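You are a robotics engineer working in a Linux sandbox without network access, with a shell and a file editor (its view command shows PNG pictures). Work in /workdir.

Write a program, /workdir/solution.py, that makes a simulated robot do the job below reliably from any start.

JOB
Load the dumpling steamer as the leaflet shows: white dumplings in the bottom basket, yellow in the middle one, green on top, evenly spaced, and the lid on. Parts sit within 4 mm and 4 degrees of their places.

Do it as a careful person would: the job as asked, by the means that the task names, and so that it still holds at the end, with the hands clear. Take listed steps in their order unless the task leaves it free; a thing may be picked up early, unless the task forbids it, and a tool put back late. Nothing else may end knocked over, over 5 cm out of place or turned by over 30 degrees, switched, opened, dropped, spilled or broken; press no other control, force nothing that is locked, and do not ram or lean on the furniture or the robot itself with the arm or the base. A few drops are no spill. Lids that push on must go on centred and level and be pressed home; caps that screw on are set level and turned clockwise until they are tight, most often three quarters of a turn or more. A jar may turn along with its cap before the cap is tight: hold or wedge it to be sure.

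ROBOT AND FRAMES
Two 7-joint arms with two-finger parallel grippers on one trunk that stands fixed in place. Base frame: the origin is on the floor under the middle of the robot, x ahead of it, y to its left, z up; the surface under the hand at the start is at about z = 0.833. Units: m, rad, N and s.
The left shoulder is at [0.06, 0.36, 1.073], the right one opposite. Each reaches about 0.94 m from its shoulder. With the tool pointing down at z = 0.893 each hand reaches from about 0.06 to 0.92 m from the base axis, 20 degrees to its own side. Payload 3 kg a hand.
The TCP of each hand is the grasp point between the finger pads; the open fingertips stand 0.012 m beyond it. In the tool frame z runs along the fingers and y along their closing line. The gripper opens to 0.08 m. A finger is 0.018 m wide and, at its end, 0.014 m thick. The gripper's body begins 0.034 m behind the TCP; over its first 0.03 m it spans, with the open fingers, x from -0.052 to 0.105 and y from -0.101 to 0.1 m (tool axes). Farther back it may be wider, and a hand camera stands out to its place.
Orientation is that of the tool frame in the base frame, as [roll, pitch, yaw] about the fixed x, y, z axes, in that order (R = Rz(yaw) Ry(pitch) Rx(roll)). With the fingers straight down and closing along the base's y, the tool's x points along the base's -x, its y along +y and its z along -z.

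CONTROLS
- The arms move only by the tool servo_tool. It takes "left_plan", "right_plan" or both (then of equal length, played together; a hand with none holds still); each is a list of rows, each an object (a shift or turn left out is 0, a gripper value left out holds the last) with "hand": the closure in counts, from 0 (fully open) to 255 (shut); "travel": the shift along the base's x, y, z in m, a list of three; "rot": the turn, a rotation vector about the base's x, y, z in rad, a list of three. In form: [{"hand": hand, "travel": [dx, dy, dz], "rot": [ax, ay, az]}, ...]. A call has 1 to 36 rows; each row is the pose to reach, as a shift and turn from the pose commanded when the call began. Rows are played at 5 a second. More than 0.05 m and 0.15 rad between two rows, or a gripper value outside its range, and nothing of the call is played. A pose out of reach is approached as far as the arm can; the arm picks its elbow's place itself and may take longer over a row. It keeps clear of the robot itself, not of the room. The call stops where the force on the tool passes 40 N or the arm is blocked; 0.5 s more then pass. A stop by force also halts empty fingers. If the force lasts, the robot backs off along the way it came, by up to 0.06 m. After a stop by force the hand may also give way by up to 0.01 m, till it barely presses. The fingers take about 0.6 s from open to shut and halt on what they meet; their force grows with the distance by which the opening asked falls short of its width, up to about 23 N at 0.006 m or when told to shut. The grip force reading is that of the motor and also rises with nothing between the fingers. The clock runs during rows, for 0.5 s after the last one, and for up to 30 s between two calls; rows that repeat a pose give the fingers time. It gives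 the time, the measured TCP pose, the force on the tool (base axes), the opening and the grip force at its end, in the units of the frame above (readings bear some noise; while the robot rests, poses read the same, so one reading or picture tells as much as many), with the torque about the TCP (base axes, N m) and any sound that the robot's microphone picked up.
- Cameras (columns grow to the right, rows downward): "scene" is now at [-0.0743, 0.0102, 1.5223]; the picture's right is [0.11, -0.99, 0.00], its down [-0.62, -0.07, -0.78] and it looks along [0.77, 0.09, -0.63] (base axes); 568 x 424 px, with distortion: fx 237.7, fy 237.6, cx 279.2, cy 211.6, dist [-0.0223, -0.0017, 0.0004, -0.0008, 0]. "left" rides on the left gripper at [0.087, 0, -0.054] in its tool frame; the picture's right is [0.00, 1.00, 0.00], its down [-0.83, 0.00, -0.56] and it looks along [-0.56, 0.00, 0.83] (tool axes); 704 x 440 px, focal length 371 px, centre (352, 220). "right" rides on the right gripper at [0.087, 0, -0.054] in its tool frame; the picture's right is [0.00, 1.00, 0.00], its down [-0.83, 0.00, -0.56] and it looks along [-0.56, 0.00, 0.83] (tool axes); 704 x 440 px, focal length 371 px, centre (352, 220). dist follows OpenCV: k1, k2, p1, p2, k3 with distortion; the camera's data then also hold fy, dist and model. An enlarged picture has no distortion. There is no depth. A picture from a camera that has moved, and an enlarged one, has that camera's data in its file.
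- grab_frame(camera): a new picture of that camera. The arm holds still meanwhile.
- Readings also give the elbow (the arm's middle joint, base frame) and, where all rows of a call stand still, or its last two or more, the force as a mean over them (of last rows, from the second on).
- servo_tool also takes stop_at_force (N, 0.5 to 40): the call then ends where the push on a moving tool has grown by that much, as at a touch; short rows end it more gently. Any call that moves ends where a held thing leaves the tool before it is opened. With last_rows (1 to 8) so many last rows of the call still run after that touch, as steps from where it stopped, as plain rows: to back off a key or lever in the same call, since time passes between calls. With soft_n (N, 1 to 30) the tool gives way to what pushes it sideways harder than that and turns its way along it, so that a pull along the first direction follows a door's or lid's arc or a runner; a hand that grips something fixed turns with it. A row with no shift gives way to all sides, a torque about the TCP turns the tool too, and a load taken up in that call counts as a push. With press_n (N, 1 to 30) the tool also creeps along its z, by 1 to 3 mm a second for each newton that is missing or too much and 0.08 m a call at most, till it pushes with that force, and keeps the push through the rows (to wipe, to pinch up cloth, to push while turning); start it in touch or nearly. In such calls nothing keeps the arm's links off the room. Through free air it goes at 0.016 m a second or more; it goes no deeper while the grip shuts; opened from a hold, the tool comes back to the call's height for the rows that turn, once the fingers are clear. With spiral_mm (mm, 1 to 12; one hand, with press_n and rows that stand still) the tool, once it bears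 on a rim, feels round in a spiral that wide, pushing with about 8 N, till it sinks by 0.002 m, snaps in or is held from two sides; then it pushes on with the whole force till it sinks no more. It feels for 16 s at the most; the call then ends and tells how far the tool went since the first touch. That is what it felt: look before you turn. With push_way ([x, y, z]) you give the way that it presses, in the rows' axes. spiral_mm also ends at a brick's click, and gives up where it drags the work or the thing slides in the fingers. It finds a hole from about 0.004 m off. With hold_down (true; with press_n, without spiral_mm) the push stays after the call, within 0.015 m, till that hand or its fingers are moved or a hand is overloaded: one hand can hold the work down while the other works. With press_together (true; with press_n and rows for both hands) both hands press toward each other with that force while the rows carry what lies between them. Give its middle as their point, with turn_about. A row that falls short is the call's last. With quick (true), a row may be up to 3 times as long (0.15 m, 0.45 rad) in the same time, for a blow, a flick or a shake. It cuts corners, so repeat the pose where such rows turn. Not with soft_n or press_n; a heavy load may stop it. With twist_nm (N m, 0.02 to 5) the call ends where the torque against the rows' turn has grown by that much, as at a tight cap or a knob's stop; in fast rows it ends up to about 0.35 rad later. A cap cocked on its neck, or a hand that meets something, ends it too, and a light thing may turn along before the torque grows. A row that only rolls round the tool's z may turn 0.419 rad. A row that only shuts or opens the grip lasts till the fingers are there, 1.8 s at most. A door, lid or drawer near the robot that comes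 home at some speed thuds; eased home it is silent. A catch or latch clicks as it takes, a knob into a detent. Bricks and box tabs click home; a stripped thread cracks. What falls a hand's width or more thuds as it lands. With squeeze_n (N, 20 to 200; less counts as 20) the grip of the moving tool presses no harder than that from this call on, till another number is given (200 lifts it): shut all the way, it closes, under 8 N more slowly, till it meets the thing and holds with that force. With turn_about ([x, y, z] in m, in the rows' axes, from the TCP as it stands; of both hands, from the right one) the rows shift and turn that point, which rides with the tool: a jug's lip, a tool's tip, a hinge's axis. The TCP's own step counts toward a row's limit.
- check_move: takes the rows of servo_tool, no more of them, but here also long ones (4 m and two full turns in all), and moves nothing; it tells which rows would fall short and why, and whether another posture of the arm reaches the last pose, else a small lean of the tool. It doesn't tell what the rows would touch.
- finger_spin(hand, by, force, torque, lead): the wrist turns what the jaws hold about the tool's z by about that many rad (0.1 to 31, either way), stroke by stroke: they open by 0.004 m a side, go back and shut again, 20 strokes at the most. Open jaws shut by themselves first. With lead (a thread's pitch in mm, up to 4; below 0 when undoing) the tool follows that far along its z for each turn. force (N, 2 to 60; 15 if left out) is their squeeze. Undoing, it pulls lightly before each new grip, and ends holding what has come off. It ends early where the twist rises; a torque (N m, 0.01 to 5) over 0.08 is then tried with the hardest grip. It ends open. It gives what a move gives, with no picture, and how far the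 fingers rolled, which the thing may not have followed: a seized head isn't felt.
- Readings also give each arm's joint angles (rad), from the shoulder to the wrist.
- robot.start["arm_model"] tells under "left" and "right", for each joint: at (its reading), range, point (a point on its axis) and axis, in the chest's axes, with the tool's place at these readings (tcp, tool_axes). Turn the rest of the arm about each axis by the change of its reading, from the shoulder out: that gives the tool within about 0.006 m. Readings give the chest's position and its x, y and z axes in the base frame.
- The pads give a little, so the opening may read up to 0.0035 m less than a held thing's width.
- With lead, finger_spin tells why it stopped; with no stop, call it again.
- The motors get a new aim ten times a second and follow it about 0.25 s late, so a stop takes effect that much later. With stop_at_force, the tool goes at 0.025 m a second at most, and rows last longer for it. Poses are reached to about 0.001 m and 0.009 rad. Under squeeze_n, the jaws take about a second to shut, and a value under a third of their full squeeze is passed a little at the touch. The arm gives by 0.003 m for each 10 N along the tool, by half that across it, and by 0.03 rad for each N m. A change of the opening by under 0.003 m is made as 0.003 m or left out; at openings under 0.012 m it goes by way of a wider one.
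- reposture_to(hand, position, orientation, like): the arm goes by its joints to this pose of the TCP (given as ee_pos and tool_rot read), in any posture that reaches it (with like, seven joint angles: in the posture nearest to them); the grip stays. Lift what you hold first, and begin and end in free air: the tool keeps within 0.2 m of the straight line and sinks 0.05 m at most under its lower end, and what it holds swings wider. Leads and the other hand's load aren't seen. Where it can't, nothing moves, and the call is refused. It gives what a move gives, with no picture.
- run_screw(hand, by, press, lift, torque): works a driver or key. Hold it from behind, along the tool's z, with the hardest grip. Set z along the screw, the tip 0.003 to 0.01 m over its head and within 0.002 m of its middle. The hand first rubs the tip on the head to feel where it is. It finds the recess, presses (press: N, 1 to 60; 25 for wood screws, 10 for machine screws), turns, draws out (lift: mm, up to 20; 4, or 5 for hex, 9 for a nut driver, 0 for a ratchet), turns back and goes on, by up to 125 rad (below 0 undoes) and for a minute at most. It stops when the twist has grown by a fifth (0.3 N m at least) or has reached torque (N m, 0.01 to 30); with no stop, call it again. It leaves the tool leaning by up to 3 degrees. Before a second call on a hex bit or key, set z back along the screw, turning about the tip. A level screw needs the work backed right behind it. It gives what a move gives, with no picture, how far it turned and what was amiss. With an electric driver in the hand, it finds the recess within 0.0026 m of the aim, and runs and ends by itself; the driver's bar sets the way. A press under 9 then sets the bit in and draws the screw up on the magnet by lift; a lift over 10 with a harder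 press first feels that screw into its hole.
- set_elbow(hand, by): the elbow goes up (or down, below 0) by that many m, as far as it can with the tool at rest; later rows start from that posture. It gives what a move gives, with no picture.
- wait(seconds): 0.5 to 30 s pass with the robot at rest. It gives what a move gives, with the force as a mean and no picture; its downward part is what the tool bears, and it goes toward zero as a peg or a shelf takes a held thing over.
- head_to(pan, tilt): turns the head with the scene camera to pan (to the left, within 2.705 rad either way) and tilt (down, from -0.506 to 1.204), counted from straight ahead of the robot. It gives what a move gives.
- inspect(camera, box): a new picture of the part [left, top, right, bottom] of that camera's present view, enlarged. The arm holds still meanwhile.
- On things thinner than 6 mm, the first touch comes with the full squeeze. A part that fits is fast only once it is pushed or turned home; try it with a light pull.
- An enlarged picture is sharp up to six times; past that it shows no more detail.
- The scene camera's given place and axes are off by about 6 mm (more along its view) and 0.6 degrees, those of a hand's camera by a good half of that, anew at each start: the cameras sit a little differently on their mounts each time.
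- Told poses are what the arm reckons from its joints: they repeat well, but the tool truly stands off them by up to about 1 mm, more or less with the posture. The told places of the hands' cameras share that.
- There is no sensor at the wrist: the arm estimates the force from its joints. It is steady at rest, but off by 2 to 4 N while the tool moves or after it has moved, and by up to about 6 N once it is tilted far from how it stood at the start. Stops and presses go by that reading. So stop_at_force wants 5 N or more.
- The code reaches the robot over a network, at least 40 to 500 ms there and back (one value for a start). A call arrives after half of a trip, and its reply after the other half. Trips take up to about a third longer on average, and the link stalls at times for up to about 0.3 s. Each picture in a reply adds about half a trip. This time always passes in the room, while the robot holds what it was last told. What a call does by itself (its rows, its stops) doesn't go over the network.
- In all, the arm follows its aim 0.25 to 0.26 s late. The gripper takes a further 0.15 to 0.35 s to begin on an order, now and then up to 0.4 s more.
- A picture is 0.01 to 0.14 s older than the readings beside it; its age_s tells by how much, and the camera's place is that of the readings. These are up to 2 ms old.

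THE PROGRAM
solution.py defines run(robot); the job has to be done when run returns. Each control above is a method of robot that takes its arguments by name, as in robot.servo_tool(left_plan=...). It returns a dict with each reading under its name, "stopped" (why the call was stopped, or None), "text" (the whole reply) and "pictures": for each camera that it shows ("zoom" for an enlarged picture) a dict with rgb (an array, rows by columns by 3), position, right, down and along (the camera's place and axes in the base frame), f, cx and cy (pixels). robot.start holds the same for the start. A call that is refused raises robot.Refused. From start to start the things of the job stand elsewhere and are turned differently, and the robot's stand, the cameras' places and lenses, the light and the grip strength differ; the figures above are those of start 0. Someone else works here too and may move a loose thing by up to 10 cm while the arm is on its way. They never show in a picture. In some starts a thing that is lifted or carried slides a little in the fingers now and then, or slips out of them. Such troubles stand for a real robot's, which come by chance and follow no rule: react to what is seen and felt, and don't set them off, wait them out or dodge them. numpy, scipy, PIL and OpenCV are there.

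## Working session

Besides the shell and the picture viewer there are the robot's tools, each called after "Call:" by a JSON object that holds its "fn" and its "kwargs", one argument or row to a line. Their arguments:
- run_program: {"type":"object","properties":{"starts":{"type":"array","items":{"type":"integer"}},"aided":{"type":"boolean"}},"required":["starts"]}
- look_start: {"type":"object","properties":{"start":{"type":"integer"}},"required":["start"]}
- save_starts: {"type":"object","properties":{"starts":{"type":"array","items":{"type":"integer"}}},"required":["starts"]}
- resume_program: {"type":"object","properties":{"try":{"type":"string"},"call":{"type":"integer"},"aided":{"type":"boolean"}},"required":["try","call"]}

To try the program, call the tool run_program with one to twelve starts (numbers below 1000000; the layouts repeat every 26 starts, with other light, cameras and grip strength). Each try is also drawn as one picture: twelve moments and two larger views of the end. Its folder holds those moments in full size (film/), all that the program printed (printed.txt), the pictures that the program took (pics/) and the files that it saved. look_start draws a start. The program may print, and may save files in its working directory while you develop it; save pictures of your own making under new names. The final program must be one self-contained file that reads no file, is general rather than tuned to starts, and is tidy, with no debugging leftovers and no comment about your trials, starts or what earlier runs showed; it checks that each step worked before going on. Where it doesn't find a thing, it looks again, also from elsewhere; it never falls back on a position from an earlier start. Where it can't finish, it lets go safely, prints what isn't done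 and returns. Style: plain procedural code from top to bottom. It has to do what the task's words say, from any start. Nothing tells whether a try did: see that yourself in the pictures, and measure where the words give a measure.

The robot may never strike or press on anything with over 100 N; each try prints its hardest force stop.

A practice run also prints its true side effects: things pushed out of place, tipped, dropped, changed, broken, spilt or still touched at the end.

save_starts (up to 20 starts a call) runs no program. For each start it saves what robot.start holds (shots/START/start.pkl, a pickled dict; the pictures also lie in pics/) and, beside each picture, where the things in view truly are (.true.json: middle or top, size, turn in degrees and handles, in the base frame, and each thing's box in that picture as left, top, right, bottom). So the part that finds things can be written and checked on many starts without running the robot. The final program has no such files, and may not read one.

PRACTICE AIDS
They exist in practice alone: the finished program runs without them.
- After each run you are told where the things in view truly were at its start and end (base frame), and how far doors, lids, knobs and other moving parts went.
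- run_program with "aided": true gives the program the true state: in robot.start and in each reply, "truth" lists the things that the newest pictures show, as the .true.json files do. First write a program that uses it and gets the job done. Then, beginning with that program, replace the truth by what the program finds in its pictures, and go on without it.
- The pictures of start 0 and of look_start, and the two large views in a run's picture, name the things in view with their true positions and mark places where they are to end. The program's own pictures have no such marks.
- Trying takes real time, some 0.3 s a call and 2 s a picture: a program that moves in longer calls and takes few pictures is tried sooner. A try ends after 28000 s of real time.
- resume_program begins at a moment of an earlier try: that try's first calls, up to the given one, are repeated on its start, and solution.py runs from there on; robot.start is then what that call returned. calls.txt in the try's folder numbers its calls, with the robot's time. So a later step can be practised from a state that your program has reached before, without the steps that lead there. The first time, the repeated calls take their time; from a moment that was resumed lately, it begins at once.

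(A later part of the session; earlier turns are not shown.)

```bash
cd /workdir && sed -n 1111,1270p solution.py; python - <<'E'
import glob,os,cv2,numpy as np
rows=[]
for s,a,b in [(237,158,186),(238,158,186),(243,470,496),(247,417,446)]:
    fs=[f for f in sorted(glob.glob('runs/049_start%d/pics/*.png'%s)) if a<=int(os.path.basename(f).split('_')[0])<=b]
    print(s,[os.path.basename(f) for f in fs])
    ims=[]
    for f in fs[:8]:
        im=cv2.resize(cv2.imread(f),(400,250)); cv2.putText(im,'%d %s'%(s,os.path.basename(f)[:-4]),(4,18),0,0.6,(0,0,255),2); ims.append(im)
    while len(ims)<8: ims.append(np.zeros((250,400,3),np.uint8))
    rows.append(np.vstack([np.hstack(ims[:4]),np.hstack(ims[4:])]))
cv2.imwrite('/tmp/c1.png',np.vstack(rows[:2])); cv2.imwrite('/tmp/c2.png',np.vstack(rows[2:]))
E
```

```text
def resting_spots(job, dumpling):
    """Free flat spots among the things on the table that both hands come near to, on the board if possible."""
    pot = job['stack'][0]['centre']
    spots = level_grid(pot * [1, 1, 0], 0.3, 0.01).reshape(-1, 3)
    inside = inside_board(job, spots)
    spots[:, 2] = surface(job, spots) + WAIST
    room = np.min([apart(spots, np.array([x, y, 0])) - outer for x, y, _, outer, _ in obstacles(job, None)], 0)
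    stretch = np.max([apart(spots, shoulder) for shoulder in SHOULDER.values()], 0)
    score = room.clip(0, 0.075) - (stretch - 0.72).clip(0) + 0.03 * (inside > 0)
    score -= 0.1 * apart(spots, dumpling['centre'])
    score[(room < 0.04) | ((inside < 0.024) & (inside > -0.045)) | (spots[:, 0] < job['front'] + 0.02)] = -np.inf
    chosen = []
    while len(chosen) < 6 and np.isfinite(score.max()):
        chosen.append(spots[score.argmax()])
        score[apart(spots, chosen[-1]) < 0.035] = -np.inf
    return chosen


def plan_righting(job, dumpling):
    """A carry to a free spot that rolls a toppled dumpling towards upright, as far as the hand can tilt."""
    yaws, tilts = (a.ravel() for a in np.meshgrid(YAWS, RIGHTING_TILTS))
    rotations = tool(yaws, tilts)
    offsets = -DEPTHS[0] * rotations[..., 2]
    askew = abs(rotations[..., 1] @ dumpling['axis'])
    lean = np.arctan2(spokes(yaws) @ dumpling['axis'], dumpling['axis'][2])
    remaining = abs(wrap((lean + tilts)[:, None] - tilts))
    best, plan = -np.inf, None
    for hand in SIDE:
        picks = merit(job, hand, dumpling['centre'] + offsets, rotations, OPEN['dumpling'], dumpling, 0.004)
        picks = np.where(askew < 0.35, picks - 0.04 * askew, -np.inf)
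        for spot in resting_spots(job, dumpling) if np.isfinite(picks.max()) else ():
            target = spot + (LYING_WAIST - WAIST + 0.001) * UP
            puts = merit(job, hand, target + offsets, rotations, OPEN['dumpling'], {'centre': target}, 0.008)
            leeway = np.tile(np.isfinite(puts).reshape(-1, len(YAWS)).mean(0), len(RIGHTING_TILTS))
            score = picks[:, None] + puts + 0.007 * leeway - 0.02 * remaining.clip(0.4)
            if score.max() > best:
                best, (i, j) = score.max(), np.unravel_index(score.argmax(), score.shape)
                plan = {'hand': hand, 'dumpling': dumpling, 'pick': rotations[i], 'put': rotations[j],
                        'depth': DEPTHS[0], 'target': target, 'final': False}
    return plan


def plan_dumpling(job, dumplings, targets, looked_with=None):
    """The next carry: straight to a place if any hand can, else to a spot from which one can."""
    if dumplings[0]['axis'][2] < 0.65:
        return plan_righting(job, dumplings[0])
    picks = {(hand, i): dumpling_grips(job, hand, dumpling, OPEN['dumpling'])
             for hand in SIDE for i, dumpling in enumerate(dumplings)}
    others = {**job, 'inside': [d for d in job['inside'] if not any(d is moved for moved in dumplings[:1])]}
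    puts = {(hand, j): dumpling_grips(others, hand, {'centre': target, 'axis': UP}, OPEN['release'])
            for hand in SIDE for j, target in enumerate(targets)}
    carries = [[max(({**best_carry(picks[hand, i], puts[hand, j]), 'hand': hand, 'dumpling': dumpling, 'target': target}
                     for hand in SIDE), key=lambda carry: carry['merit'] + 0.002 * (carry['hand'] == looked_with))
                for j, target in enumerate(targets)] for i, dumpling in enumerate(dumplings)]
    merits = np.array([[max(carry['merit'], -1) for carry in row] for row in carries])
    i, j = max(zip(*linear_sum_assignment(-merits)), key=lambda pair: merits[pair])
    if merits[i, j] > -1:
        return {**carries[i][j], 'final': True}
    (hand, i), reachable = max(picks.items(), key=lambda item: item[1][0].max())
    for spot in resting_spots(job, dumplings[i]) if np.isfinite(reachable[0].max()) else ():
        rests = {h: dumpling_grips(job, h, {'centre': spot, 'axis': UP}, OPEN['dumpling']) for h in SIDE}
        carry = best_carry(reachable, rests[hand])
        onward = max(best_carry(rests[h], grips)['merit'] for (h, _), grips in puts.items())
        if np.isfinite(carry['merit'] + onward):
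            return {**carry, 'hand': hand, 'dumpling': dumplings[i], 'target': spot, 'final': False}
    return None


def grip_gently(job, hand):
    """Closes on a dumpling in two steps: to just short of it, then by the least step that the fingers make."""
    width = OPEN['touch']
    for _ in range(3):
        opening = set_opening(job, hand, width)
        if abs(opening - OPEN['touch']) < 0.001:
            set_opening(job, hand, opening - 0.0022)
            return True
        width += np.clip(OPEN['touch'] - opening, -0.0005, 0.0005)
        set_opening(job, hand, OPEN['release'])
    return False


def sight_basket(job, hand):
    """How far off the top basket is seen from where the hand is, or None if it is gone."""
    top = job['stack'][-1]['centre']
    rim = fit_ring(look(job, hand), 'basket', top, [0.004, 0.004, 0.001, 1e-4, 1e-4])
    return (rim['centre'] - top) * [1, 1, 0] if rim['support'] > 0.42 else None


def sight_dumpling(job, hand, dumpling):
    """How far off a dumpling on the table is seen from where the hand is, or None if it is gone."""
    view, slack = look(job, hand), [0.01, 0.01, 0.004]
    centre, support = fit_outline([view], dumpling['centre'], dumpling['axis'], slack)
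    if support < 0.45 or apart(centre, dumpling['centre']) > 0.006:
        return None
    return fit_outline([view, dumpling['view']], dumpling['centre'], dumpling['axis'], slack)[0] - dumpling['centre']


def carry_dumpling(job, plan):
    """Takes a dumpling and sets it down at the plan's target; True if it was let go there."""
    hand, dumpling, grip = plan['hand'], plan['dumpling'], plan['depth'] * UP
    in_basket = any(dumpling is other for other in job['inside'])
    width = OPEN['release'] if in_basket else OPEN['dumpling']
    position, target = dumpling['centre'] - plan['pick'] @ grip, plan['target'] - plan['put'] @ grip
    set_opening(job, hand, width)
    if not travel(job, hand, position + (0.075 if in_basket else 0.05) * UP, plan['pick']):
        return False
    shift = sight_basket(job, hand) if in_basket else sight_dumpling(job, hand, dumpling)
    if shift is None:
        return False
    if lower(job, hand, position + shift, plan['pick']) > 0.004 or not grip_gently(job, hand):
        let_go(job, hand, width)
        return False
    origin = pose(job, hand)
    job['things'] = [thing for thing in job['things'] if thing is not dumpling]
    job['inside'] = [thing for thing in job['inside'] if thing is not dumpling]
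    axis = plan['pick'].T @ dumpling['axis']
    job['load'] = {'kind': dumpling['kind'], 'centre': grip, 'axis': axis, 'ball': np.r_[grip + 0.011 * axis, 0.02]}
    above = target + (0.075 if plan['final'] else 0.04) * UP
    if lift(job, hand, 0.045) and holding(job, hand) and travel(job, hand, above, plan['put']) and holding(job, hand):
        shift = sight_basket(job, hand) if plan['final'] else np.zeros(3)
        if shift is not None and lower(job, hand, target + shift - 0.0005 * UP, plan['put']) < 0.005:
            let_go(job, hand, OPEN['release'])
            return True
    put_back(job, hand, origin, OPEN['release'])
    return False


def fill_basket(job, colour):
    """Brings three dumplings of a colour to their places in the top basket."""
    corrections, failures, outdated = 0, 0, True
    for _ in range(24):
        targets, strays = [], list(job['inside'])
        off_axis = apart(job['stack'][-1]['centre'], job['stack'][0]['centre'])
        play = min(0.0026 + 0.0003 * corrections, 0.004) - off_axis / 2
        for place in places(job):
            dumpling = nearest([d for d in strays if d['axis'] is UP], place, play)
            strays = [d for d in strays if d is not dumpling]
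            targets += [place] * (dumpling is None)
        if not targets or failures > 8:
            return not targets
        if strays:
            corrections += 1
            plan = plan_dumpling(job, strays[:1], [min(targets, key=lambda place: apart(place, strays[0]['centre']))])
        else:
            if outdated or len(loose(job, colour)) < len(targets):
                survey(job, colour, len(targets) + (failures > 2))
            plan = loose(job, colour) and plan_dumpling(job, loose(job, colour), targets)
            if plan:
                hand = plan['hand']
                dumpling = look_closely(job, hand, plan['dumpling'], failures)
                plan = dumpling and plan_dumpling(job, [dumpling], [plan['target']] if plan['final'] else targets, hand)
        carried = bool(plan) and carry_dumpling(job, plan)
        placed = carried and plan['final']
        failures, outdated = 0 if carried else failures + 1, not placed
        if not look_at_stack(job, plan['hand'] if plan else 'left', None, len(job['inside']) + placed):
            return False
    return False


# ---------------------------------------------------------------- the job
237 ['161_right.png', '165_right.png', '173_right.png', '178_right.png', '182_left.png']
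238 ['161_right.png', '165_right.png', '173_right.png', '178_right.png', '183_left.png']
243 ['473_right.png', '476_right.png', '483_right.png', '487_right.png', '491_left.png', '496_left.png']
247 ['420_right.png', '423_right.png', '430_right.png', '433_right.png', '438_left.png', '443_left.png']
```

View /tmp/c1.png

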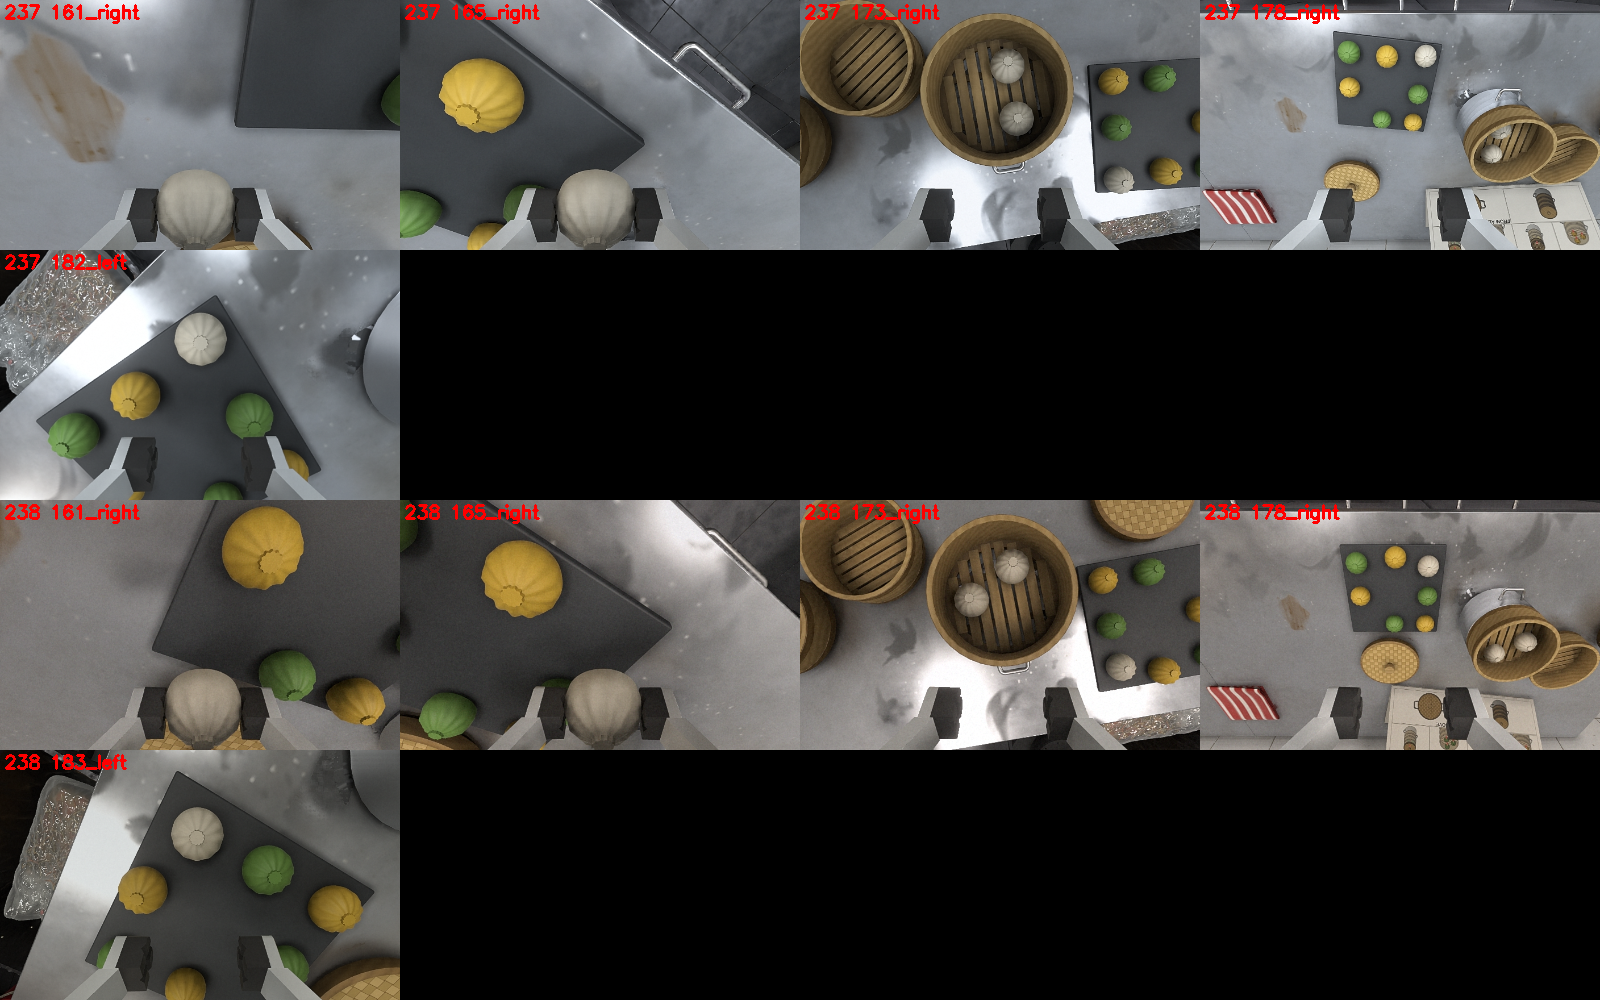

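View /tmp/c2.png

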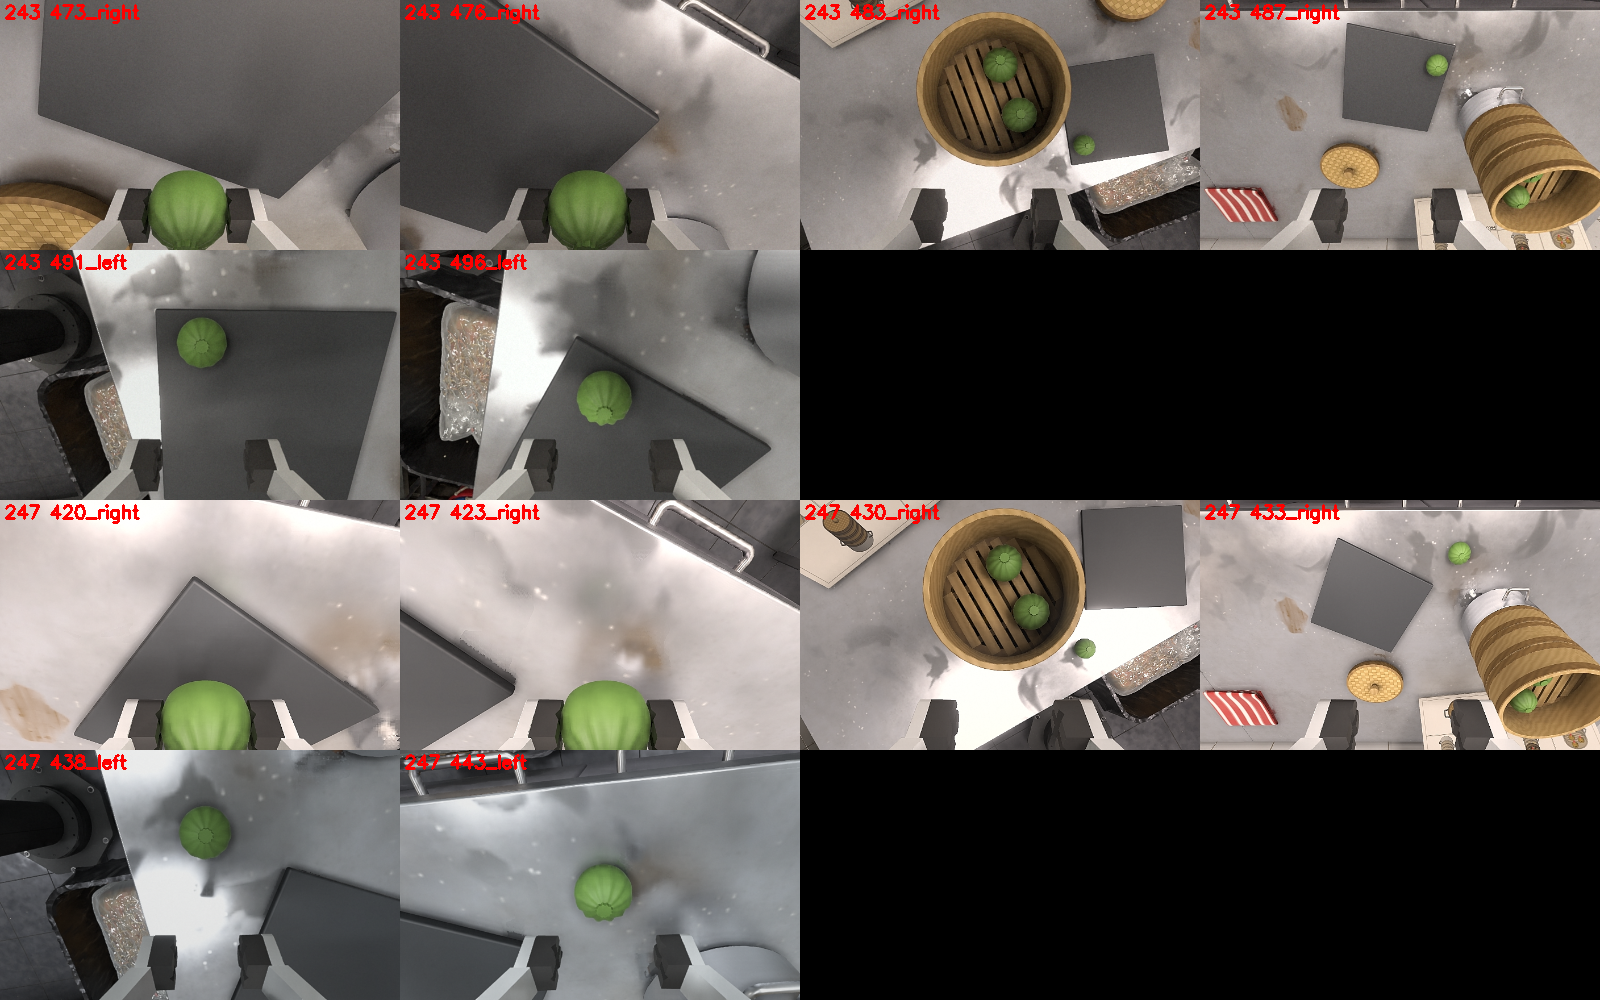

